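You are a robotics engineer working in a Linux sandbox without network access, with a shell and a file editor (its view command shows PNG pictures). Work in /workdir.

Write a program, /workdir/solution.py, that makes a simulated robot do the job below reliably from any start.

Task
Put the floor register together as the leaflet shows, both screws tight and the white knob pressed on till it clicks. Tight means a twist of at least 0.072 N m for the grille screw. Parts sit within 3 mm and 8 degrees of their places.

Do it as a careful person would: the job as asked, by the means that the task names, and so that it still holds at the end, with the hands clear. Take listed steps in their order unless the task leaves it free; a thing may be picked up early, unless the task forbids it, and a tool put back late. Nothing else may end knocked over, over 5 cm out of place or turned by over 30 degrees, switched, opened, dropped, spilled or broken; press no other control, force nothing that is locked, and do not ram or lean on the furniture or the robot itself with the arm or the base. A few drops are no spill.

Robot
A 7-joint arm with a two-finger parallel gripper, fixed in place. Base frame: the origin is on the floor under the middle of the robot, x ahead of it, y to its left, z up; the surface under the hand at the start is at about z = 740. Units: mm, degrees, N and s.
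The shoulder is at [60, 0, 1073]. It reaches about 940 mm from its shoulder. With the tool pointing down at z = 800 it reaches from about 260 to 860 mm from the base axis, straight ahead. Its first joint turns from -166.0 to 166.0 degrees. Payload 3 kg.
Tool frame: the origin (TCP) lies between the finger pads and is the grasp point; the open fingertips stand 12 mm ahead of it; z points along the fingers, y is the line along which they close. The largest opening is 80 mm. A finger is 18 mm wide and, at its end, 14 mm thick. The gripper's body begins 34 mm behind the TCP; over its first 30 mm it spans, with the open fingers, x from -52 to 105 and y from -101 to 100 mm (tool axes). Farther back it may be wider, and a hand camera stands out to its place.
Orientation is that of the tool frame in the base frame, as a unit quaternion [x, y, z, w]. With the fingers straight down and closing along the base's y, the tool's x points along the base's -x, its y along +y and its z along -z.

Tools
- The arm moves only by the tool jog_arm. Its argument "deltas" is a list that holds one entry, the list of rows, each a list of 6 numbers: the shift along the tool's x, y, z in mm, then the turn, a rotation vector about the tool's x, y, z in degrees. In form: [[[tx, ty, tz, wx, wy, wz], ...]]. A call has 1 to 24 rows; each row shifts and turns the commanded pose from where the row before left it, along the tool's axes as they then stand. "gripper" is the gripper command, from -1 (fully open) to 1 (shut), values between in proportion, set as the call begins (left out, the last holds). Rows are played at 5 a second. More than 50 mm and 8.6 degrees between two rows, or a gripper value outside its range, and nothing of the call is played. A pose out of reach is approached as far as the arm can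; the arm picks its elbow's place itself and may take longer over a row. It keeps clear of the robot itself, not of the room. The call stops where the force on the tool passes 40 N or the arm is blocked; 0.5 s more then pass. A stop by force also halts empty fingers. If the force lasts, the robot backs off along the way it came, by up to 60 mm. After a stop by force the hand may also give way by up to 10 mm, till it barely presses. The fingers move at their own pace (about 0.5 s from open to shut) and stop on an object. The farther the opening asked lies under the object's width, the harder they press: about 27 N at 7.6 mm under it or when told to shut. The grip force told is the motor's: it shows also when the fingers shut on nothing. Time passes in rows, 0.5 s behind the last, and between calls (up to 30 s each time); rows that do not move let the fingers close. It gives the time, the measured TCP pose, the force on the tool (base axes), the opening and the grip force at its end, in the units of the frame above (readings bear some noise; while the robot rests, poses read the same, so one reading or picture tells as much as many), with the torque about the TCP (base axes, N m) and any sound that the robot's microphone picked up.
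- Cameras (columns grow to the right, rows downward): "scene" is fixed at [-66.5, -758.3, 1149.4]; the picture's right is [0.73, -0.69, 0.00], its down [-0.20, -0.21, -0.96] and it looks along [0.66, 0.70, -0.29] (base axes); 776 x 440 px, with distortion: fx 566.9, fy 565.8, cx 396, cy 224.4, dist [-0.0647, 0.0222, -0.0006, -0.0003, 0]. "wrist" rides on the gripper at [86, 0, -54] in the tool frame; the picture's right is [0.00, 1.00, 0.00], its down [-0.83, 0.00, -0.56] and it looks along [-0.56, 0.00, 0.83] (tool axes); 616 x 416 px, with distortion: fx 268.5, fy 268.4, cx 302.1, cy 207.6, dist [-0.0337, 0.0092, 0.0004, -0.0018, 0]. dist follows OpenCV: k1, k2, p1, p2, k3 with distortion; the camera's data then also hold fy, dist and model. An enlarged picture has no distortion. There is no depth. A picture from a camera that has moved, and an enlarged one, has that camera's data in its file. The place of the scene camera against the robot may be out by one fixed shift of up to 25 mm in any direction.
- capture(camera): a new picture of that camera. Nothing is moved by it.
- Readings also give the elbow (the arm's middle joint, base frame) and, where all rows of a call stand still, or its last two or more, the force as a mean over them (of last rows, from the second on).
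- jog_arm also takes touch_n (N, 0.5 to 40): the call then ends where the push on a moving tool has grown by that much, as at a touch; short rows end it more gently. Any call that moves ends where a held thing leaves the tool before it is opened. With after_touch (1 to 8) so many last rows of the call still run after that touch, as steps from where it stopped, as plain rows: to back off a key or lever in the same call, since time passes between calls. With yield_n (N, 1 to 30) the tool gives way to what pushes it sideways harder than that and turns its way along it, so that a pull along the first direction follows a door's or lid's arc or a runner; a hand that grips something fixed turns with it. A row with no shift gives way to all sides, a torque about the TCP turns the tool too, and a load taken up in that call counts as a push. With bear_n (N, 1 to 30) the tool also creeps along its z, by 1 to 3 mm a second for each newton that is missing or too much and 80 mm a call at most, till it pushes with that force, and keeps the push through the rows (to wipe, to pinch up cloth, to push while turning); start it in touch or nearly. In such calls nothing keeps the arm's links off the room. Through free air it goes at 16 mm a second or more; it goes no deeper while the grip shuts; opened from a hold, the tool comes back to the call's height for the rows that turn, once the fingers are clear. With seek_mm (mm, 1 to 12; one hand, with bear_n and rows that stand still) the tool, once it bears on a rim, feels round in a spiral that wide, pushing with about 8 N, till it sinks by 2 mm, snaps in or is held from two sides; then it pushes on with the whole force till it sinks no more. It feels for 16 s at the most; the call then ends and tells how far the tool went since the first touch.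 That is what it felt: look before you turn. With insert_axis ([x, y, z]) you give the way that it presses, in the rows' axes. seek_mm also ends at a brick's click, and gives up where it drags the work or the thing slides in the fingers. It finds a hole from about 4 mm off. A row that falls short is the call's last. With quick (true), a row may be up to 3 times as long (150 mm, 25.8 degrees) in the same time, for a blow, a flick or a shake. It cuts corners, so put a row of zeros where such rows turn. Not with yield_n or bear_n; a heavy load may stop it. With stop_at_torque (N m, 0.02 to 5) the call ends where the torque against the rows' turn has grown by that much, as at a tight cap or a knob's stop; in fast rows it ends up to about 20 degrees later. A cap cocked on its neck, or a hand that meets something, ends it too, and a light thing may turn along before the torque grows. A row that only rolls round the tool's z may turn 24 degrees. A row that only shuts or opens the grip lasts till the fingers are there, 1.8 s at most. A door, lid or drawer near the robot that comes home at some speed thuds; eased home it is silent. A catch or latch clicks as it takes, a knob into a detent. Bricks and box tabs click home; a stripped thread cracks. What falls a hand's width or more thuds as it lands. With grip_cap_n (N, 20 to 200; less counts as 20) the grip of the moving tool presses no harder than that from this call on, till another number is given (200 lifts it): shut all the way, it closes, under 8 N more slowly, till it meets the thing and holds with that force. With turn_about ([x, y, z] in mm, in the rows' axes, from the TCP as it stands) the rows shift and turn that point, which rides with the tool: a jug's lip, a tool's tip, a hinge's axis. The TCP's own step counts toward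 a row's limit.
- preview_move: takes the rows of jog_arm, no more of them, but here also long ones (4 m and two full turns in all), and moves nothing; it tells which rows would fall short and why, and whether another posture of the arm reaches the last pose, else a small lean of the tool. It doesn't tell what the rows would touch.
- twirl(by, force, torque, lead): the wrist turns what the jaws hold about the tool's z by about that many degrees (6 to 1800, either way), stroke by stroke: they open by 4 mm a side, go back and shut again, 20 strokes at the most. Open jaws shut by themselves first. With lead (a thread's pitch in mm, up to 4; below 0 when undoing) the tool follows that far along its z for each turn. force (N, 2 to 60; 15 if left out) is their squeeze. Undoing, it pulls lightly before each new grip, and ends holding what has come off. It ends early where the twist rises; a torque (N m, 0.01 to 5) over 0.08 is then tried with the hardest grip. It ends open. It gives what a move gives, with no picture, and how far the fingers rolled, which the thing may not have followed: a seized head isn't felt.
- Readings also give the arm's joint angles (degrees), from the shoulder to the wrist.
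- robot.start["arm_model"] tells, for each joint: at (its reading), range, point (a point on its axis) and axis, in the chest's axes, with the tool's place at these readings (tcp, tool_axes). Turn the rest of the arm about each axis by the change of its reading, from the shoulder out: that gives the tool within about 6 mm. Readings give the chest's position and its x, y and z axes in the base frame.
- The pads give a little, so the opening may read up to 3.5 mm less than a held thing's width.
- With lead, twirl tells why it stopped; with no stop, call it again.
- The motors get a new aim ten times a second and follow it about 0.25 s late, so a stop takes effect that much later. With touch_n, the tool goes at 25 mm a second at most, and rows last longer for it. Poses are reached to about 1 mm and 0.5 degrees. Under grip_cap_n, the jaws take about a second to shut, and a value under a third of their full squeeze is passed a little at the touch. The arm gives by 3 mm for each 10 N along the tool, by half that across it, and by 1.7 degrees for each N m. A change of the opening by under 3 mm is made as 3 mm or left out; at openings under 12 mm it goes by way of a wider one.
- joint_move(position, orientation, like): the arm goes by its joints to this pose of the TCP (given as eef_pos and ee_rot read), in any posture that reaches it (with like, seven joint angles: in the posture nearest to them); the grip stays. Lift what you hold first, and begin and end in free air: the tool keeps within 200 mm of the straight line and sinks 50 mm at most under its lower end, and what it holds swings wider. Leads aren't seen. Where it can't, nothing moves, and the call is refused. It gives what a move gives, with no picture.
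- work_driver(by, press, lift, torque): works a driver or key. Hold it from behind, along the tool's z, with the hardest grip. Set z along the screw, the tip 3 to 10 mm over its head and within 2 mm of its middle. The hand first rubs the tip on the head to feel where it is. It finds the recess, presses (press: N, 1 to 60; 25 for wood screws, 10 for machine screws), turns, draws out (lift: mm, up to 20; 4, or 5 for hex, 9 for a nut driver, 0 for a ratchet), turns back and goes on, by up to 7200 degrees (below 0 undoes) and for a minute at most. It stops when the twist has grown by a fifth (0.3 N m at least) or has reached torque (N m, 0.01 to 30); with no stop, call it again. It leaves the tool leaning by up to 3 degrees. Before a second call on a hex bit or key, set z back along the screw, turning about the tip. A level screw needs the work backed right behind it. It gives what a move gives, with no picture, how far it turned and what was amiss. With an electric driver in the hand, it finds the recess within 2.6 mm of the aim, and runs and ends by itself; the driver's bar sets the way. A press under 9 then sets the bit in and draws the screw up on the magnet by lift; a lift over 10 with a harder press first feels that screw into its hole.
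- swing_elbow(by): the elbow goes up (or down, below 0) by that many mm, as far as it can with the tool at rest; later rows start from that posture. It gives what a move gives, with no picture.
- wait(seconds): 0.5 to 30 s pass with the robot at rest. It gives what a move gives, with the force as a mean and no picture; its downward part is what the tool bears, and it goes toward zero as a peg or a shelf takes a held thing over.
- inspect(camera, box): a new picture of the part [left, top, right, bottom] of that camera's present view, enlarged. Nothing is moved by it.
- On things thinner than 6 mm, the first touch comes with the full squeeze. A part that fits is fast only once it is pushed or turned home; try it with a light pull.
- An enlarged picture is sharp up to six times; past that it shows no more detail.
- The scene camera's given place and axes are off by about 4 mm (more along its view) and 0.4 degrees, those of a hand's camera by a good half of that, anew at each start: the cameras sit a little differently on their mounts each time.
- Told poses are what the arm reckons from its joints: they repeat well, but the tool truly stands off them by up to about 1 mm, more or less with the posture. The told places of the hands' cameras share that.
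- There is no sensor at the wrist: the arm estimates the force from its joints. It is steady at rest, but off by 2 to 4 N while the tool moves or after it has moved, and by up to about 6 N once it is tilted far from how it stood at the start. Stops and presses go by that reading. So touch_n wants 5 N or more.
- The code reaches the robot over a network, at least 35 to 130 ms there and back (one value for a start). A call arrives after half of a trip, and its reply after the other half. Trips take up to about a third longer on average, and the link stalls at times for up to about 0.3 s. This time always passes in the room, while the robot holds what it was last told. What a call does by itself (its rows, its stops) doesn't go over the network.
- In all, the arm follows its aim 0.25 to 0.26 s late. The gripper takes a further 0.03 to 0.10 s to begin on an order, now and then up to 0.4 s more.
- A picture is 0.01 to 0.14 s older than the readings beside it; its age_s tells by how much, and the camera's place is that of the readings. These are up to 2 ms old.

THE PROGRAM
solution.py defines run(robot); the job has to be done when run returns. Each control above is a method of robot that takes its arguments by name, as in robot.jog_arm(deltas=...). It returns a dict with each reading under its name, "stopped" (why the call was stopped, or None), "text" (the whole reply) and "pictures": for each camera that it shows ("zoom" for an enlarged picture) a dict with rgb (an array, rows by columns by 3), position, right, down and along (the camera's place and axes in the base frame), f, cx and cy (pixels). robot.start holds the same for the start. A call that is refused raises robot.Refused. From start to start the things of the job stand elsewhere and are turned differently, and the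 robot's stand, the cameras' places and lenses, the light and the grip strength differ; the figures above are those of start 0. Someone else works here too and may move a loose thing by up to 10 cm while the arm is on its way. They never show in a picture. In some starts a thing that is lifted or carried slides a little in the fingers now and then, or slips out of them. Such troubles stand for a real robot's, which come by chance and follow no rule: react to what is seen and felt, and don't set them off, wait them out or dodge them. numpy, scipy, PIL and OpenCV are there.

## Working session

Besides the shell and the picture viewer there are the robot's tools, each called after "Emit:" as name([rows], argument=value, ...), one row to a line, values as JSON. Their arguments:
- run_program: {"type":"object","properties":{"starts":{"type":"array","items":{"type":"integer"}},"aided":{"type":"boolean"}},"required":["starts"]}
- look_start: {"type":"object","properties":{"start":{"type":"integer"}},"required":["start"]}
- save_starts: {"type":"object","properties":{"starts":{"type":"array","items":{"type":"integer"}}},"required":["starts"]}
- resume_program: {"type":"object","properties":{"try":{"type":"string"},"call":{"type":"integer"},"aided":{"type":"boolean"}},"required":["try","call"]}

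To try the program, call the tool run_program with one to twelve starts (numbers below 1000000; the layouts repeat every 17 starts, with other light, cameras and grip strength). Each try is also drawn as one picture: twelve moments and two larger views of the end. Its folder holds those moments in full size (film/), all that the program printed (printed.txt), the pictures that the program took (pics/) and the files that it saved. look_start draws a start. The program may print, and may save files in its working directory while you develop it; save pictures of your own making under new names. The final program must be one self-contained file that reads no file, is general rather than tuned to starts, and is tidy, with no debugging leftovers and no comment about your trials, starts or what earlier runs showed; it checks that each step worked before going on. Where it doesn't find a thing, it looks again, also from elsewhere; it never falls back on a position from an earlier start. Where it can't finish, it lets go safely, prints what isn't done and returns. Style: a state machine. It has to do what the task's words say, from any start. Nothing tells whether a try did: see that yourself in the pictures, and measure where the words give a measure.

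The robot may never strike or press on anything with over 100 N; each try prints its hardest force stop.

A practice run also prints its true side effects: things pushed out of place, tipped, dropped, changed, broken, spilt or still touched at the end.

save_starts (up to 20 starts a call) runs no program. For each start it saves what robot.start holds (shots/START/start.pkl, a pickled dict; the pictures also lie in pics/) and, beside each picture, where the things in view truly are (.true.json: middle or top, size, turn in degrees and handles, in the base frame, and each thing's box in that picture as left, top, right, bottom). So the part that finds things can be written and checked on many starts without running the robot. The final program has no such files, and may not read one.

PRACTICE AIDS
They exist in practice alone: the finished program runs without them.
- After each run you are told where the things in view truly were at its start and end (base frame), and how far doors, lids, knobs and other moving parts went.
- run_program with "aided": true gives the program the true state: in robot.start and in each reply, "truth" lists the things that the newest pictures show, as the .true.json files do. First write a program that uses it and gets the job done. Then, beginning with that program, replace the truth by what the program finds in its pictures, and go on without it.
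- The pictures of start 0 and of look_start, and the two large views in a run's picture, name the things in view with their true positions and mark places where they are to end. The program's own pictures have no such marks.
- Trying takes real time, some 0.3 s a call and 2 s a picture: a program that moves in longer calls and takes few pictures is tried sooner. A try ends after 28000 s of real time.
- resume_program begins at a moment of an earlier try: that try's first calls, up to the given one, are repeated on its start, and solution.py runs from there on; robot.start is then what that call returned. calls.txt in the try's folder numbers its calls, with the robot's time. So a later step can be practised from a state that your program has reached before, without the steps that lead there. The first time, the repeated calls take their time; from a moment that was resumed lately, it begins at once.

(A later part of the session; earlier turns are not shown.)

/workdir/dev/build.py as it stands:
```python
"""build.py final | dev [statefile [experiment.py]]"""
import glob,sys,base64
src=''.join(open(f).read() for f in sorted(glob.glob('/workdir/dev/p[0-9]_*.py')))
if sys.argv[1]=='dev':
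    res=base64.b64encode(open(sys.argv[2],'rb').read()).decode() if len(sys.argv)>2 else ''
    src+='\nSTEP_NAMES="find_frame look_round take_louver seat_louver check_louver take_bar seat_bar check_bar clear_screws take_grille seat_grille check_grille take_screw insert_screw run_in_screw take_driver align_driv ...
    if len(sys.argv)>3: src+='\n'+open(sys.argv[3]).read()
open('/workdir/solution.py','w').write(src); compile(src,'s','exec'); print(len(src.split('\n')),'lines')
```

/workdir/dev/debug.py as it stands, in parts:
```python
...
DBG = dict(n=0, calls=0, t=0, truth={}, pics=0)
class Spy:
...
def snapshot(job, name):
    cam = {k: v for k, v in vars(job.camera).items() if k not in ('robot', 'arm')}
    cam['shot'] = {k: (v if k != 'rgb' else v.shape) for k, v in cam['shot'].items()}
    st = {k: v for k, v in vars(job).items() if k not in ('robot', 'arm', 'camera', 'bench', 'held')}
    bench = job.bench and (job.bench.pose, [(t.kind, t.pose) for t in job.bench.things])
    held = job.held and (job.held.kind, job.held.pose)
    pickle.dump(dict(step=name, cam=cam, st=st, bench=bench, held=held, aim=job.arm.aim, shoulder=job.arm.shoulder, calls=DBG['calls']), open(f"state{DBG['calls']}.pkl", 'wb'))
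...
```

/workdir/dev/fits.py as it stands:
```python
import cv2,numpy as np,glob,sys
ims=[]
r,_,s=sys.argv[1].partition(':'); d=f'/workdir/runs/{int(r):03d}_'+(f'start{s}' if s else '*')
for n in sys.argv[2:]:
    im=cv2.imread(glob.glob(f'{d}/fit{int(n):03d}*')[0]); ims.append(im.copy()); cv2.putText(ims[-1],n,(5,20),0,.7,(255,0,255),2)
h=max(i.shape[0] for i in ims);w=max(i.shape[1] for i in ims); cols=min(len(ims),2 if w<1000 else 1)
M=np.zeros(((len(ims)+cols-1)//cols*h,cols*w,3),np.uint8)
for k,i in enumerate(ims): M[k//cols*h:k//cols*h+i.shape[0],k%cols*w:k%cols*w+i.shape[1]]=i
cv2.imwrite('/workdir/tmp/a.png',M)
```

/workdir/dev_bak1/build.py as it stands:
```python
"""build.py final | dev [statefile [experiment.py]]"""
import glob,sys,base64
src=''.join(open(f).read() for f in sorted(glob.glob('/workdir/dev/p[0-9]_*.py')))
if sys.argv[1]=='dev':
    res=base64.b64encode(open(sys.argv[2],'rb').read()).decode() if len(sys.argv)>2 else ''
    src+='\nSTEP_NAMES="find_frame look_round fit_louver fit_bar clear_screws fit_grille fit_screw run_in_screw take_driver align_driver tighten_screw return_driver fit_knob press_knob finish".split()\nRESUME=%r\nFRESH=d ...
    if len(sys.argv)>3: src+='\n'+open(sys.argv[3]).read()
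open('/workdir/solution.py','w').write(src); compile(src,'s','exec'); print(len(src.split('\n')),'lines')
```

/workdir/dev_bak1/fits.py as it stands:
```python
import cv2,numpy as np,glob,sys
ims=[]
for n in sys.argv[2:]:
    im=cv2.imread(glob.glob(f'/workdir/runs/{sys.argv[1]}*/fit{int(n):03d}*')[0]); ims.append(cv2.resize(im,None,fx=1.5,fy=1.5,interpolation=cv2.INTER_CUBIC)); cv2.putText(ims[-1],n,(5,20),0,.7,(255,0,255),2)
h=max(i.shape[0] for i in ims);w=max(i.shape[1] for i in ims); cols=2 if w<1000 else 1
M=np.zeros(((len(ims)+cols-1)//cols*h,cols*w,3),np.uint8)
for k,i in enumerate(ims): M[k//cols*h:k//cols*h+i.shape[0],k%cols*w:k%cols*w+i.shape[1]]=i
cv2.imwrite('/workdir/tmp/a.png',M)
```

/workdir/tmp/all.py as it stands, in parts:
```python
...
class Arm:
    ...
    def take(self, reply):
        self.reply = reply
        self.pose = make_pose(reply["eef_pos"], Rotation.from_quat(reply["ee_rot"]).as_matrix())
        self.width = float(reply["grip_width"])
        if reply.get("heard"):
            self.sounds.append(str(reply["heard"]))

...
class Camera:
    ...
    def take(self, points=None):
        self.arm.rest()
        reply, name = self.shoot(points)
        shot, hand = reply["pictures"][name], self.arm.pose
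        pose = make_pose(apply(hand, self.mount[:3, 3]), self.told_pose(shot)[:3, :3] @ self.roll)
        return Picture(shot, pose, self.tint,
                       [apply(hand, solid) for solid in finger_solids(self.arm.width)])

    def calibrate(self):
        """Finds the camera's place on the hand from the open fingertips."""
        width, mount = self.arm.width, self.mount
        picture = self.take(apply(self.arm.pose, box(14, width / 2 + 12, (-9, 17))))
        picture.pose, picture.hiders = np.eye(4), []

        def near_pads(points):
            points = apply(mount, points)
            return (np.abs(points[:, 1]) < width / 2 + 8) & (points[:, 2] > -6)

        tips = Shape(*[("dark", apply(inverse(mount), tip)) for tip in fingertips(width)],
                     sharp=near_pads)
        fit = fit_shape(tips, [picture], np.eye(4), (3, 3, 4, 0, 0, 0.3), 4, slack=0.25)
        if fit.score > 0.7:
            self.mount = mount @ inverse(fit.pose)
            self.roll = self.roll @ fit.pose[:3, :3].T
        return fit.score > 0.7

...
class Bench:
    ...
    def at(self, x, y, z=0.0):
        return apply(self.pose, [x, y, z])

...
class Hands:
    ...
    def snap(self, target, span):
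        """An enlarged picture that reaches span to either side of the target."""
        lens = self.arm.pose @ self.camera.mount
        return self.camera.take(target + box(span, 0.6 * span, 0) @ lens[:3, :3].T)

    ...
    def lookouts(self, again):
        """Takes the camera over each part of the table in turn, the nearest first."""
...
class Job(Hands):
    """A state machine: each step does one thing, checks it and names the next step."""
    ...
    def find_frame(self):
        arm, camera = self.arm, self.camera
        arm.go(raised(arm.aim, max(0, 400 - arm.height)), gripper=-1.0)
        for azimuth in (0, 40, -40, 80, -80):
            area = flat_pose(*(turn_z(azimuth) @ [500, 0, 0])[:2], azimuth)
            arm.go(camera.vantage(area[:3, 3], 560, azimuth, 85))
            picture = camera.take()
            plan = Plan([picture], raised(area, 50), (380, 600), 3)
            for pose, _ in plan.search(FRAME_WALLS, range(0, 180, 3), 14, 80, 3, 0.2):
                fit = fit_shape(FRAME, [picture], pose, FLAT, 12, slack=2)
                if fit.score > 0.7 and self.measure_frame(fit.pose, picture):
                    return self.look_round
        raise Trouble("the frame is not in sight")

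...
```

View /workdir/tmp/a.png

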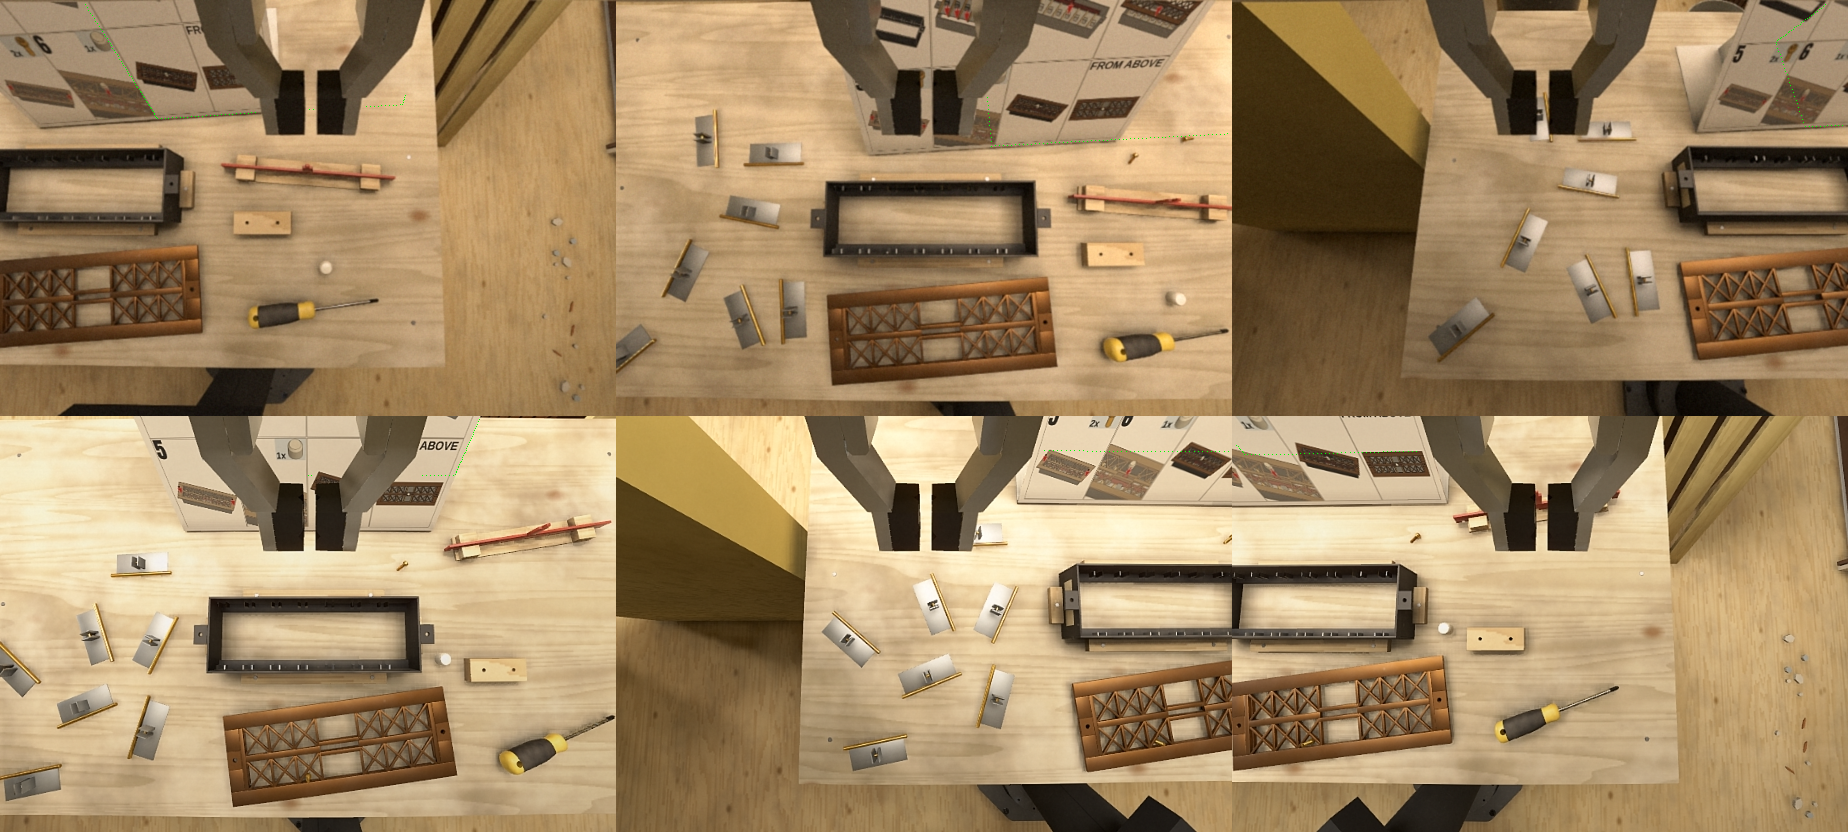

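```bash
cd /workdir && sed -i "s/if len(sys.argv)>2 else ''/if len(sys.argv)>2 and sys.argv[2]!='-' else ''/" dev/build.py && cat > tmp/collect.py <<'E'
def run(robot):
    robot = Spy(robot); seen = {}
    def note():
        for t in DBG['truth'] or []: seen[(t['name'], tuple(np.round(np.array(t.get('centre', t.get('top', t.get('middle', [0,0,0]))))/3)))] = t
    job = Job(robot); job.find_frame(); note()
    snapshot(job, 'x')
    for again in (False, True):
        for x, y in job.lookouts(again):
            DBG['step'] = ('survey', again, x, y); job.camera.take(); note()
            DBG['step'] = ('tile', again, x, y)
            for along in (-140, 70): job.snap(job.bench.at(x, y + along), 230); note()
    pickle.dump(list(seen.values()), open('truth.pkl', 'wb'))
E
python3 dev/build.py dev - tmp/collect.py
```

```text
1990 lines
```

Emit:
run_program(starts=[119,120,121,122,123,124,125,126,127,128,129,130], aided=true)

```text
start 119: the program ran to its end; ended at 65 s after 66 calls; force stops 0; side effects: none; picture: runs/042_start119/film.png
truly, at the start (base frame, mm): louver middle [441.0, 244.0, 750.0], turned -100.0 degrees; louver middle [470.0, 352.0, 750.0], turned -12.0 degrees; louver middle [382.0, 431.0, 750.0], turned 5.0 degrees; louver middle [496.0, 496.0, 750.0], turned -97.0 degrees; louver middle [652.0, 516.0, 750.0], turned -4.0 degrees; louver middle [687.0, 314.0, 750.0], turned 178.0 degrees; louver middle [592.0, 370.0, 750.0], turned 55.0 degrees; tie bar middle [724.0, -330.0, 772.0], turned -78.0 degrees; floor grille middle [430.0, 14.0, 745.0], turned -82.0 degrees; grille screw middle [697.0, -75.0, 744.0], turned -172.0 degrees; grille screw middle [485.0, -121.0, 754.0], turned 120.0 degrees; slide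 knob middle [588.0, -339.0, 749.0], turned 116.0 degrees; register frame middle [595.0, 50.0, 768.0], turned -90.0 degrees; cross screwdriver middle [403.0, -293.0, 755.0], turned -83.0 degrees; screw block middle [540.0, -240.0, 749.0], turned -90.0 degrees
truly, at the end (base frame, mm): louver middle [441.0, 244.0, 750.0], turned -100.0 degrees; louver middle [470.0, 352.0, 750.0], turned -12.0 degrees; louver middle [382.0, 431.0, 750.0], turned 5.0 degrees; louver middle [496.0, 496.0, 750.0], turned -97.0 degrees; louver middle [652.0, 516.0, 750.0], turned -4.0 degrees; louver middle [687.0, 314.0, 750.0], turned 178.0 degrees; louver middle [592.0, 370.0, 750.0], turned 55.0 degrees; tie bar middle [724.0, -330.0, 772.0], turned -78.0 degrees; floor grille middle [430.0, 14.0, 745.0], turned -82.0 degrees; grille screw middle [697.0, -75.0, 744.0], turned -172.0 degrees; grille screw middle [485.0, -121.0, 754.0], turned 120.0 degrees; slide knob middle [588.0, -339.0, 749.0], turned 116.0 degrees; slotted block middle [724.0, -330.0, 749.0], turned -78.0 degrees; screw block middle [540.0, -240.0, 749.0], turned -90.0 degrees; cross screwdriver middle [403.0, -293.0, 755.0], turned -83.0 degrees

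start 120: the program ran to its end; ended at 64 s after 66 calls; force stops 0; side effects: none; picture: runs/042_start120/film.png
truly, at the start (base frame, mm): louver middle [400.0, 294.0, 750.0], turned -92.0 degrees; louver middle [406.0, 361.0, 750.0], turned -91.0 degrees; louver middle [402.0, 431.0, 750.0], turned -89.0 degrees; louver middle [390.0, 534.0, 750.0], turned -15.0 degrees; louver middle [563.0, 535.0, 750.0], turned -54.0 degrees; louver middle [639.0, 314.0, 750.0], turned -173.0 degrees; louver middle [524.0, 323.0, 750.0], turned 179.0 degrees; tie bar middle [565.0, -329.0, 772.0], turned -91.0 degrees; floor grille middle [354.0, 72.0, 745.0], turned -88.0 degrees; grille screw middle [464.0, -22.0, 743.0], turned -169.0 degrees; grille screw middle [616.0, -395.0, 743.0], turned -72.0 degrees; slide knob middle [723.0, -288.0, 749.0], turned 21.0 degrees
truly, at the end (base frame, mm): louver middle [400.0, 294.0, 750.0], turned -92.0 degrees; louver middle [406.0, 361.0, 750.0], turned -91.0 degrees; louver middle [402.0, 431.0, 750.0], turned -89.0 degrees; louver middle [390.0, 534.0, 750.0], turned -15.0 degrees; louver middle [563.0, 535.0, 750.0], turned -54.0 degrees; louver middle [639.0, 314.0, 750.0], turned -173.0 degrees; louver middle [524.0, 323.0, 750.0], turned 179.0 degrees; tie bar middle [565.0, -329.0, 772.0], turned -91.0 degrees; floor grille middle [354.0, 72.0, 745.0], turned -88.0 degrees; grille screw middle [464.0, -22.0, 743.0], turned -169.0 degrees; grille screw middle [616.0, -395.0, 743.0], turned -72.0 degrees; slide knob middle [723.0, -288.0, 749.0], turned 21.0 degrees

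start 121: the program ran to its end; ended at 63 s after 66 calls; force stops 0; side effects: none; picture: runs/042_start121/film.png
truly, at the start (base frame, mm): louver middle [400.0, 372.0, 750.0], turned -86.0 degrees; louver middle [385.0, 452.0, 750.0], turned 114.0 degrees; louver middle [459.0, 553.0, 750.0], turned -114.0 degrees; louver middle [331.0, 647.0, 750.0], turned 40.0 degrees; louver middle [656.0, 413.0, 750.0], turned 1.0 degrees; louver middle [559.0, 447.0, 750.0], turned -11.0 degrees; louver middle [682.0, 534.0, 750.0], turned 97.0 degrees; tie bar middle [571.0, -212.0, 772.0], turned -94.0 degrees; floor grille middle [372.0, 134.0, 745.0], turned -85.0 degrees; grille screw middle [682.0, -287.0, 743.0], turned -21.0 degrees; grille screw middle [647.0, -189.0, 743.0], turned 84.0 degrees; slide knob middle [419.0, -240.0, 749.0], turned -44.0 degrees; register frame middle [545.0, 150.0, 768.0], turned -90.0 degrees
truly, at the end (base frame, mm): louver middle [400.0, 372.0, 750.0], turned -86.0 degrees; louver middle [385.0, 452.0, 750.0], turned 114.0 degrees; louver middle [459.0, 553.0, 750.0], turned -114.0 degrees; louver middle [331.0, 647.0, 750.0], turned 40.0 degrees; louver middle [656.0, 413.0, 750.0], turned 1.0 degrees; louver middle [559.0, 447.0, 750.0], turned -11.0 degrees; louver middle [682.0, 534.0, 750.0], turned 97.0 degrees; tie bar middle [571.0, -212.0, 772.0], turned -94.0 degrees; floor grille middle [372.0, 134.0, 745.0], turned -85.0 degrees; grille screw middle [682.0, -287.0, 743.0], turned -21.0 degrees; grille screw middle [647.0, -189.0, 743.0], turned 84.0 degrees; slide knob middle [419.0, -240.0, 749.0], turned -44.0 degrees; slotted block middle [571.0, -212.0, 749.0], turned -94.0 degrees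; screw block middle [490.0, -140.0, 749.0], turned -90.0 degrees; leaflet middle [762.0, 49.0, 873.0], turned -87.0 degrees; cross screwdriver middle [356.0, -222.0, 755.0], turned -83.0 degrees

start 122: the program ran to its end; ended at 104 s after 89 calls; force stops 0; side effects: none; picture: runs/042_start122/film.png
truly, at the start (base frame, mm): louver middle [501.0, -57.0, 750.0], turned -151.0 degrees; louver middle [605.0, -7.0, 750.0], turned -23.0 degrees; louver middle [736.0, 44.0, 750.0], turned 94.0 degrees; louver middle [575.0, 136.0, 750.0], turned 147.0 degrees; louver middle [601.0, -160.0, 750.0], turned 20.0 degrees; louver middle [712.0, -230.0, 750.0], turned -43.0 degrees; louver middle [678.0, -93.0, 750.0], turned 66.0 degrees; tie bar middle [286.0, -717.0, 772.0], turned -126.0 degrees; floor grille middle [271.0, -256.0, 745.0], turned -128.0 degrees; grille screw middle [272.0, -188.0, 750.0], turned 33.0 degrees; grille screw middle [398.0, -536.0, 743.0], turned 24.0 degrees; slide knob middle [247.0, -470.0, 749.0], turned -142.0 degrees
truly, at the end (base frame, mm): louver middle [501.0, -57.0, 750.0], turned -151.0 degrees; louver middle [605.0, -7.0, 750.0], turned -23.0 degrees; louver middle [736.0, 44.0, 750.0], turned 94.0 degrees; louver middle [575.0, 136.0, 750.0], turned 147.0 degrees; louver middle [601.0, -160.0, 750.0], turned 20.0 degrees; louver middle [712.0, -230.0, 750.0], turned -43.0 degrees; louver middle [678.0, -93.0, 750.0], turned 66.0 degrees; tie bar middle [286.0, -717.0, 772.0], turned -126.0 degrees; floor grille middle [271.0, -256.0, 745.0], turned -128.0 degrees; grille screw middle [272.0, -188.0, 750.0], turned 33.0 degrees; grille screw middle [398.0, -536.0, 743.0], turned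 24.0 degrees; slide knob middle [247.0, -470.0, 749.0], turned -142.0 degrees; slotted block middle [286.0, -717.0, 749.0], turned -126.0 degrees; screw block middle [177.0, -516.0, 749.0], turned -135.0 degrees; cross screwdriver middle [28.0, -508.0, 755.0], turned -115.0 degrees

start 123: the program ran to its end; ended at 63 s after 66 calls; force stops 0; side effects: none; picture: runs/042_start123/film.png
truly, at the start (base frame, mm): louver middle [452.0, 281.0, 750.0], turned -73.0 degrees; louver middle [815.0, 320.0, 750.0], turned -112.0 degrees; louver middle [704.0, 212.0, 750.0], turned 8.0 degrees; louver middle [588.0, 479.0, 750.0], turned 61.0 degrees; louver middle [390.0, 404.0, 750.0], turned -105.0 degrees; louver middle [600.0, 319.0, 750.0], turned -34.0 degrees; louver middle [387.0, 514.0, 750.0], turned -180.0 degrees; tie bar middle [669.0, -301.0, 772.0], turned -96.0 degrees; floor grille middle [416.0, 12.0, 745.0], turned -96.0 degrees; grille screw middle [582.0, -161.0, 743.0], turned 92.0 degrees; slide knob middle [598.0, -258.0, 749.0], turned 163.0 degrees; register frame middle [595.0, 50.0, 768.0], turned -90.0 degrees
truly, at the end (base frame, mm): louver middle [452.0, 281.0, 750.0], turned -73.0 degrees; louver middle [815.0, 320.0, 750.0], turned -112.0 degrees; louver middle [704.0, 212.0, 750.0], turned 8.0 degrees; louver middle [588.0, 479.0, 750.0], turned 61.0 degrees; louver middle [390.0, 404.0, 750.0], turned -105.0 degrees; louver middle [600.0, 319.0, 750.0], turned -34.0 degrees; louver middle [387.0, 514.0, 750.0], turned -180.0 degrees; tie bar middle [669.0, -301.0, 772.0], turned -96.0 degrees; floor grille middle [416.0, 12.0, 745.0], turned -96.0 degrees; grille screw middle [693.0, 29.0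, 743.0], turned -29.0 degrees; grille screw middle [582.0, -161.0, 743.0], turned 92.0 degrees; slide knob middle [598.0, -258.0, 749.0], turned 163.0 degrees; slotted block middle [669.0, -301.0, 749.0], turned -96.0 degrees; screw block middle [540.0, -240.0, 749.0], turned -90.0 degrees; leaflet middle [849.0, -17.0, 873.0], turned -90.0 degrees

start 124: the program crashed; ended at 51 s after 31 calls; force stops 0; side effects: none; picture: runs/042_start124/film.png
truly, at the start (base frame, mm): louver middle [454.0, 423.0, 750.0], turned 151.0 degrees; louver middle [585.0, 427.0, 750.0], turned -74.0 degrees; louver middle [432.0, 528.0, 750.0], turned -81.0 degrees; louver middle [453.0, 648.0, 750.0], turned -165.0 degrees; louver middle [792.0, 437.0, 750.0], turned 50.0 degrees; louver middle [566.0, 612.0, 750.0], turned -70.0 degrees; louver middle [613.0, 510.0, 750.0], turned -90.0 degrees; tie bar middle [681.0, -187.0, 772.0], turned -93.0 degrees; floor grille middle [456.0, 146.0, 745.0], turned -90.0 degrees; grille screw middle [614.0, -219.0, 743.0], turned -80.0 degrees; grille screw middle [501.0, 75.0, 755.0], turned 3.0 degrees; slide knob middle [624.0, -327.0, 749.0], turned -42.0 degrees
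truly, at the end (base frame, mm): louver middle [792.0, 437.0, 750.0], turned 50.0 degrees; tie bar middle [681.0, -187.0, 772.0], turned -93.0 degrees; floor grille middle [456.0, 146.0, 745.0], turned -90.0 degrees; grille screw middle [614.0, -219.0, 743.0], turned -80.0 degrees; grille screw middle [501.0, 75.0, 755.0], turned 3.0 degrees; slide knob middle [624.0, -327.0, 749.0], turned -42.0 degrees; cross screwdriver middle [440.0, -225.0, 755.0], turned -89.0 degrees; screw block middle [590.0, -140.0, 749.0], turned -90.0 degrees
Traceback (most recent call last):
  File "solution.py", line 1982, in run
    job = Job(robot); job.find_frame(); note()
                      ~~~~~~~~~~~~~~^^
  File "solution.py", line 1944, in step
    try: return f(job)
                ~^^^^^
  File "solution.py", line 1129, in find_frame
    raise Trouble("the frame is not in sight")
<run_path>.Trouble: the frame is not in sight

start 125: the program ran to its end; ended at 62 s after 66 calls; force stops 0; side effects: none; picture: runs/042_start125/film.png
truly, at the start (base frame, mm): louver middle [449.0, 350.0, 750.0], turned -100.0 degrees; louver middle [357.0, 564.0, 750.0], turned -111.0 degrees; louver middle [330.0, 402.0, 750.0], turned -40.0 degrees; louver middle [487.0, 564.0, 750.0], turned -134.0 degrees; louver middle [573.0, 296.0, 750.0], turned 36.0 degrees; louver middle [695.0, 281.0, 750.0], turned 7.0 degrees; louver middle [689.0, 482.0, 750.0], turned 70.0 degrees; tie bar middle [571.0, -301.0, 772.0], turned -92.0 degrees; floor grille middle [379.0, 60.0, 745.0], turned -84.0 degrees; grille screw middle [412.0, -202.0, 743.0], turned -157.0 degrees; grille screw middle [691.0, -310.0, 743.0], turned -70.0 degrees; slide knob middle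 [631.0, -438.0, 749.0], turned 149.0 degrees; register frame middle [545.0, 50.0, 768.0], turned -90.0 degrees
truly, at the end (base frame, mm): louver middle [449.0, 350.0, 750.0], turned -100.0 degrees; louver middle [357.0, 564.0, 750.0], turned -111.0 degrees; louver middle [330.0, 402.0, 750.0], turned -40.0 degrees; louver middle [487.0, 564.0, 750.0], turned -134.0 degrees; louver middle [573.0, 296.0, 750.0], turned 36.0 degrees; louver middle [695.0, 281.0, 750.0], turned 7.0 degrees; louver middle [689.0, 482.0, 750.0], turned 70.0 degrees; tie bar middle [571.0, -301.0, 772.0], turned -92.0 degrees; floor grille middle [379.0, 60.0, 745.0], turned -84.0 degrees; grille screw middle [412.0, -202.0, 743.0], turned -157.0 degrees; grille screw middle [691.0, -310.0, 743.0], turned -70.0 degrees; slide knob middle [631.0, -438.0, 749.0], turned 149.0 degrees; slotted block middle [571.0, -301.0, 749.0], turned -92.0 degrees; screw block middle [490.0, -240.0, 749.0], turned -90.0 degrees; cross screwdriver middle [406.0, -334.0, 755.0], turned -110.0 degrees

start 126: the program ran to its end; ended at 67 s after 66 calls; force stops 0; side effects: none; picture: runs/042_start126/film.png
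truly, at the start (base frame, mm): louver middle [291.0, 545.0, 750.0], turned 159.0 degrees; louver middle [161.0, 532.0, 750.0], turned -41.0 degrees; louver middle [128.0, 431.0, 750.0], turned 47.0 degrees; louver middle [92.0, 662.0, 750.0], turned 69.0 degrees; louver middle [429.0, 620.0, 750.0], turned -129.0 degrees; louver middle [340.0, 780.0, 750.0], turned 145.0 degrees; louver middle [183.0, 777.0, 750.0], turned 2.0 degrees; tie bar middle [758.0, 226.0, 772.0], turned -44.0 degrees; floor grille middle [401.0, 282.0, 745.0], turned -50.0 degrees; grille screw middle [563.0, 481.0, 743.0], turned -134.0 degrees; grille screw middle [744.0, 69.0, 743.0], turned -136.0 degrees; slide knob middle [818.0, 266.0, 749.0], turned -124.0 degrees; register frame middle [491.0, 421.0, 768.0], turned -45.0 degrees; leaflet middle [681.0, 603.0, 873.0], turned -42.0 degrees
truly, at the end (base frame, mm): louver middle [291.0, 545.0, 750.0], turned 159.0 degrees; louver middle [161.0, 532.0, 750.0], turned -41.0 degrees; louver middle [128.0, 431.0, 750.0], turned 47.0 degrees; louver middle [92.0, 662.0, 750.0], turned 69.0 degrees; louver middle [429.0, 620.0, 750.0], turned -129.0 degrees; louver middle [340.0, 780.0, 750.0], turned 145.0 degrees; louver middle [183.0, 777.0, 750.0], turned 2.0 degrees; tie bar middle [758.0, 226.0, 772.0], turned -44.0 degrees; floor grille middle [401.0, 282.0, 745.0], turned -50.0 degrees; grille screw middle [563.0, 481.0, 743.0], turned -134.0 degrees; grille screw middle [744.0, 69.0, 743.0], turned -136.0 degrees; slide knob middle [818.0, 266.0, 749.0], turned -124.0 degrees

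start 127: the program ran to its end; ended at 67 s after 66 calls; force stops 0; side effects: none; picture: runs/042_start127/film.png
truly, at the start (base frame, mm): louver middle [548.0, 293.0, 750.0], turned 54.0 degrees; louver middle [385.0, 370.0, 750.0], turned -33.0 degrees; louver middle [377.0, 496.0, 750.0], turned 133.0 degrees; louver middle [485.0, 469.0, 750.0], turned -9.0 degrees; louver middle [711.0, 315.0, 750.0], turned 154.0 degrees; louver middle [678.0, 449.0, 750.0], turned 168.0 degrees; louver middle [652.0, 140.0, 750.0], turned 7.0 degrees; tie bar middle [582.0, -366.0, 772.0], turned -106.0 degrees; floor grille middle [374.0, 5.0, 745.0], turned -91.0 degrees; grille screw middle [668.0, -65.0, 743.0], turned -93.0 degrees; grille screw middle [395.0, -217.0, 743.0], turned -64.0 degrees; slide knob middle [649.0, -174.0, 749.0], turned 54.0 degrees
truly, at the end (base frame, mm): louver middle [548.0, 293.0, 750.0], turned 54.0 degrees; louver middle [385.0, 370.0, 750.0], turned -33.0 degrees; louver middle [377.0, 496.0, 750.0], turned 133.0 degrees; louver middle [485.0, 469.0, 750.0], turned -9.0 degrees; louver middle [711.0, 315.0, 750.0], turned 154.0 degrees; louver middle [678.0, 449.0, 750.0], turned 168.0 degrees; louver middle [652.0, 140.0, 750.0], turned 7.0 degrees; tie bar middle [582.0, -366.0, 772.0], turned -106.0 degrees; floor grille middle [374.0, 5.0, 745.0], turned -91.0 degrees; grille screw middle [668.0, -65.0, 743.0], turned -93.0 degrees; grille screw middle [395.0, -217.0, 743.0], turned -64.0 degrees; slide knob middle [649.0, -174.0, 749.0], turned 54.0 degrees; slotted block middle [582.0, -366.0, 749.0], turned -106.0 degrees; screw block middle [490.0, -290.0, 749.0], turned -90.0 degrees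; cross screwdriver middle [319.0, -312.0, 755.0], turned -102.0 degrees

start 128: the program ran to its end; ended at 66 s after 66 calls; force stops 0; side effects: none; picture: runs/042_start128/film.png
truly, at the start (base frame, mm): louver middle [420.0, 240.0, 750.0], turned -101.0 degrees; louver middle [410.0, 363.0, 750.0], turned -96.0 degrees; louver middle [314.0, 390.0, 750.0], turned 173.0 degrees; louver middle [411.0, 488.0, 750.0], turned 93.0 degrees; louver middle [562.0, 222.0, 750.0], turned -83.0 degrees; louver middle [541.0, 345.0, 750.0], turned -90.0 degrees; louver middle [592.0, 438.0, 750.0], turned 161.0 degrees; tie bar middle [676.0, -345.0, 772.0], turned -76.0 degrees; floor grille middle [380.0, 2.0, 745.0], turned -91.0 degrees; grille screw middle [398.0, -88.0, 751.0], turned -51.0 degrees; grille screw middle [340.0, -207.0, 743.0], turned -175.0 degrees; slide knob middle [564.0, -452.0, 749.0], turned -12.0 degrees
truly, at the end (base frame, mm): louver middle [420.0, 240.0, 750.0], turned -101.0 degrees; louver middle [410.0, 363.0, 750.0], turned -96.0 degrees; louver middle [314.0, 390.0, 750.0], turned 173.0 degrees; louver middle [411.0, 488.0, 750.0], turned 93.0 degrees; louver middle [562.0, 222.0, 750.0], turned -83.0 degrees; louver middle [541.0, 345.0, 750.0], turned -90.0 degrees; louver middle [592.0, 438.0, 750.0], turned 161.0 degrees; tie bar middle [676.0, -345.0, 772.0], turned -76.0 degrees; floor grille middle [380.0, 2.0, 745.0], turned -91.0 degrees; grille screw middle [340.0, -207.0, 743.0], turned -175.0 degrees; slide knob middle [564.0, -452.0, 749.0], turned -12.0 degrees; leaflet middle [810.0, 83.0, 873.0], turned -91.0 degrees

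start 129: the program ran to its end; ended at 62 s after 66 calls; force stops 0; side effects: none; picture: runs/042_start129/film.png
truly, at the start (base frame, mm): louver middle [402.0, 327.0, 750.0], turned -83.0 degrees; louver middle [481.0, 446.0, 750.0], turned -88.0 degrees; louver middle [524.0, 583.0, 750.0], turned -133.0 degrees; louver middle [352.0, 441.0, 750.0], turned 143.0 degrees; louver middle [511.0, 342.0, 750.0], turned 25.0 degrees; louver middle [363.0, 583.0, 750.0], turned 64.0 degrees; louver middle [643.0, 354.0, 750.0], turned -156.0 degrees; tie bar middle [566.0, -289.0, 772.0], turned -81.0 degrees; floor grille middle [397.0, 87.0, 745.0], turned -90.0 degrees; grille screw middle [642.0, -244.0, 743.0], turned -99.0 degrees; grille screw middle [658.0, -354.0, 743.0], turned -17.0 degrees; slide knob middle [754.0, -252.0, 749.0], turned -102.0 degrees; screw block middle [490.0, -190.0, 749.0], turned -90.0 degrees; cross screwdriver middle [380.0, -284.0, 755.0], turned -121.0 degrees; register frame middle [545.0, 100.0, 768.0], turned -90.0 degrees; slotted block middle [566.0, -289.0, 749.0], turned -81.0 degrees
truly, at the end (base frame, mm): louver middle [402.0, 327.0, 750.0], turned -83.0 degrees; louver middle [481.0, 446.0, 750.0], turned -88.0 degrees; louver middle [524.0, 583.0, 750.0], turned -133.0 degrees; louver middle [352.0, 441.0, 750.0], turned 143.0 degrees; louver middle [511.0, 342.0, 750.0], turned 25.0 degrees; louver middle [363.0, 583.0, 750.0], turned 64.0 degrees; louver middle [643.0, 354.0, 750.0], turned -156.0 degrees; tie bar middle [566.0, -289.0, 772.0], turned -81.0 degrees; floor grille middle [397.0, 87.0, 745.0], turned -90.0 degrees; grille screw middle [642.0, -244.0, 743.0],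 turned -99.0 degrees; grille screw middle [658.0, -354.0, 743.0], turned -17.0 degrees; slide knob middle [754.0, -252.0, 749.0], turned -102.0 degrees; slotted block middle [566.0, -289.0, 749.0], turned -81.0 degrees; screw block middle [490.0, -190.0, 749.0], turned -90.0 degrees; leaflet middle [753.0, 15.0, 873.0], turned -89.0 degrees; cross screwdriver middle [380.0, -284.0, 755.0], turned -121.0 degrees

start 130: the program ran to its end; ended at 67 s after 66 calls; force stops 0; side effects: none; picture: runs/042_start130/film.png
truly, at the start (base frame, mm): louver middle [516.0, -21.0, 750.0], turned -127.0 degrees; louver middle [555.0, 143.0, 750.0], turned -47.0 degrees; louver middle [607.0, 96.0, 750.0], turned -50.0 degrees; louver middle [701.0, 137.0, 750.0], turned -138.0 degrees; louver middle [778.0, 77.0, 750.0], turned 126.0 degrees; louver middle [671.0, -53.0, 750.0], turned -5.0 degrees; louver middle [756.0, -147.0, 750.0], turned 175.0 degrees; tie bar middle [219.0, -581.0, 772.0], turned -125.0 degrees; floor grille middle [351.0, -184.0, 745.0], turned -142.0 degrees; grille screw middle [285.0, -173.0, 754.0], turned -79.0 degrees; slide knob middle [324.0, -449.0, 749.0], turned -38.0 degrees; register frame middle [491.0, -279.0, 768.0], turned -135.0 degrees; leaflet middle [598.0, -459.0, 873.0], turned -128.0 degrees
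truly, at the end (base frame, mm): louver middle [516.0, -21.0, 750.0], turned -127.0 degrees; louver middle [555.0, 143.0, 750.0], turned -47.0 degrees; louver middle [607.0, 96.0, 750.0], turned -50.0 degrees; louver middle [701.0, 137.0, 750.0], turned -138.0 degrees; louver middle [778.0, 77.0, 750.0], turned 126.0 degrees; louver middle [671.0, -53.0, 750.0], turned -5.0 degrees; louver middle [756.0, -147.0, 750.0], turned 175.0 degrees; tie bar middle [219.0, -581.0, 772.0], turned -125.0 degrees; floor grille middle [351.0, -184.0, 745.0], turned -142.0 degrees; grille screw middle [285.0, -173.0, 754.0], turned -79.0 degrees; slide knob middle [324.0, -449.0, 749.0], turned -38.0 degrees
```

```bash
cd /workdir; for s in 119 120 121 122 123 124 125 126 127 128 129 130; do echo -n "$s: "; grep "fit#" runs/042_start$s/log.txt | sed -E 's/.*fit#[0-9]+ [^ ]+ ([a-z_]+) .*score ([0-9.]+) n ([0-9]+).*/\1:\2/' | tr '\n' ' ' | sed 's/find_frame/F/g; s/measure_frame/M/g; s/calibrate/C/g'; echo; done; grep "fit#" runs/042_start124/log.txt | cut -c1-170 | sed 's/  */ /g'; ls runs/042_start124/*.jpg runs/042_start122/*.jpg
```

```text
119: F:0.86 C:0.79 M:0.74 
120: F:0.92 C:0.80 M:0.73 
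121: F:0.90 C:0.73 M:0.76 
122: F:0.99 C:0.76 M:0.62 F:0.49 F:0.45 F:0.77 M:0.34 F:0.13 F:0.82 M:0.62 F:0.42 F:0.38 F:0.52 F:0.00 F:0.07 F:0.94 M:0.74 
123: F:0.99 C:0.79 M:0.74 
124: F:0.64 F:0.49 F:0.39 F:0.75 C:0.80 M:0.61 F:0.51 F:0.50 F:0.93 M:0.38 F:0.45 F:0.49 F:0.89 M:0.06 F:0.53 F:0.08 F:0.66 F:0.31 F:0.77 M:0.33 
125: F:0.94 C:0.79 M:0.74 
126: F:0.94 C:0.80 M:0.89 
127: F:0.94 C:0.79 M:0.73 
128: F:0.76 C:0.82 M:0.70 
129: F:0.94 C:0.74 M:0.80 
130: F:0.94 C:0.72 M:0.79 
[4 6s] fit#1 FRAME find_frame d [-2.13 -4.89 0. 0. 0. 0.12] score 0.64 n 75 at [646.89 144.87 740. ] 90.1
[4 6s] fit#2 FRAME find_frame d [-0.82 1.84 0. 0. 0. -0.71] score 0.49 n 159 at [451.16 137.18 740. ] 89.3
[4 6s] fit#3 FRAME find_frame d [-0.11 -2.06 0. 0. 0. -2.92] score 0.39 n 85 at [647.07 42. 740. ] 90.1
[7 10s] fit#4 FRAME find_frame d [-2.78 -6.48 0. 0. 0. -0.79] score 0.75 n 75 at [646.31 154.31 740. ] 90.2
[10 15s] fit#5 ? calibrate d [-1.06 2.67 2.95 0. 0. -0.08] score 0.80 n 109 at [-1.06 2.67 2.95] -0.1
[13 18s] fit#6 FRAME measure_frame d [ 5.29 -0.31 0. 0. 0. -0.28] score 0.61 n 442 at [646.02 149.02 740. ] -90.1
[13 18s] fit#7 FRAME find_frame d [ 4.98 1.39 0. 0. 0. -1.02] score 0.51 n 106 at [539.62 153.52 740. ] 90.0
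[13 18s] fit#8 FRAME find_frame d [ 2.79 0.68 0. 0. 0. -1.07] score 0.50 n 108 at [440.49 153.7 740. ] 89.9
[16 23s] fit#9 FRAME find_frame d [ 0.14 -7.87 0. 0. 0. 0.98] score 0.93 n 40 at [644.01 128.05 740. ] 90.0
[19 28s] fit#10 FRAME measure_frame d [ 2.93 2.16 0. 0. 0. -0.07] score 0.38 n 442 at [646.16 125.13 740. ] -90.1
[19 28s] fit#11 FRAME find_frame d [-3.24 3.49 0. 0. 0. 1.07] score 0.45 n 88 at [437.81 112.09 740. ] 90.1
[19 28s] fit#12 FRAME find_frame d [ 2.91 -7.28 0. 0. 0. 0.98] score 0.49 n 75 at [643.97 52.1 740. ] 90.0
[22 35s] fit#13 FRAME find_frame d [-15.38 -0.91 0. 0. 0. 0.79] score 0.89 n 63 at [413.19 164.71 740. ] 89.8
[25 40s] fit#14 FRAME measure_frame d [-4.32 -0.12 0. 0. 0. -0.35] score 0.06 n 442 at [413.08 169.03 740. ] -90.6
[25 40s] fit#15 FRAME find_frame d [0.69 1.21 0. 0. 0. 0.74] score 0.53 n 97 at [413.59 262.67 740. ] 89.7
[25 40s] fit#16 FRAME find_frame d [-0.68 -0.24 0. 0. 0. 0.46] score 0.08 n 64 at [515.47 191.77 740. ] 89.5
[28 46s] fit#17 FRAME find_frame d [ 2.5 -4.53 0. 0. 0. -4.08] score 0.66 n 32 at [ 590.64 -177.37 740. ] 86.9
[28 46s] fit#18 FRAME find_frame d [-0.04 -0.59 0. 0. 0. -4.14] score 0.31 n 58 at [ 586.04 -262.36 740. ] 86.9
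[28 46s] fit#19 FRAME find_frame d [-0. -1.22 0. 0. 0. -0.97] score 0.77 n 77 at [ 276.64 -231.67 740. ] 90.0
[31 51s] fit#20 FRAME measure_frame d [ 3.19 14.83 0. 0. 0. -0.07] score 0.33 n 442 at [ 291.48 -234.86 740. ] -90.0
runs/042_start122/fit001_FRAME.jpg
runs/042_start122/fit002_?.jpg
runs/042_start122/fit003_FRAME.jpg
runs/042_start122/fit004_FRAME.jpg
runs/042_start122/fit005_FRAME.jpg
runs/042_start122/fit006_FRAME.jpg
runs/042_start122/fit007_FRAME.jpg
runs/042_start122/fit008_FRAME.jpg
runs/042_start122/fit009_FRAME.jpg
runs/042_start122/fit010_FRAME.jpg
runs/042_start122/fit011_FRAME.jpg
runs/042_start122/fit012_FRAME.jpg
runs/042_start122/fit013_FRAME.jpg
runs/042_start122/fit014_FRAME.jpg
runs/042_start122/fit015_FRAME.jpg
runs/042_start122/fit016_FRAME.jpg
runs/042_start122/fit017_FRAME.jpg
runs/042_start124/fit001_FRAME.jpg
runs/042_start124/fit002_FRAME.jpg
runs/042_start124/fit003_FRAME.jpg
runs/042_start124/fit004_FRAME.jpg
runs/042_start124/fit005_?.jpg
runs/042_start124/fit006_FRAME.jpg
runs/042_start124/fit007_FRAME.jpg
runs/042_start124/fit008_FRAME.jpg
runs/042_start124/fit009_FRAME.jpg
runs/042_start124/fit010_FRAME.jpg
runs/042_start124/fit011_FRAME.jpg
runs/042_start124/fit012_FRAME.jpg
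runs/042_start124/fit013_FRAME.jpg
runs/042_start124/fit014_FRAME.jpg
runs/042_start124/fit015_FRAME.jpg
runs/042_start124/fit016_FRAME.jpg
runs/042_start124/fit017_FRAME.jpg
runs/042_start124/fit018_FRAME.jpg
runs/042_start124/fit019_FRAME.jpg
runs/042_start124/fit020_FRAME.jpg
```

```bash
cd /workdir && python3 dev/fits.py 42:124 1 6 5 && cp tmp/a.png tmp/b.png && python3 dev/fits.py 42:122 3 && python3 - <<'E'
import cv2
a=cv2.imread('/workdir/tmp/a.png');b=cv2.imread('/workdir/tmp/b.png'); b[416:,616:]=a; cv2.imwrite('/workdir/tmp/a.png',cv2.resize(b,None,fx=1.5,fy=1.5,interpolation=cv2.INTER_CUBIC))
E
```

```text
(no output)
```

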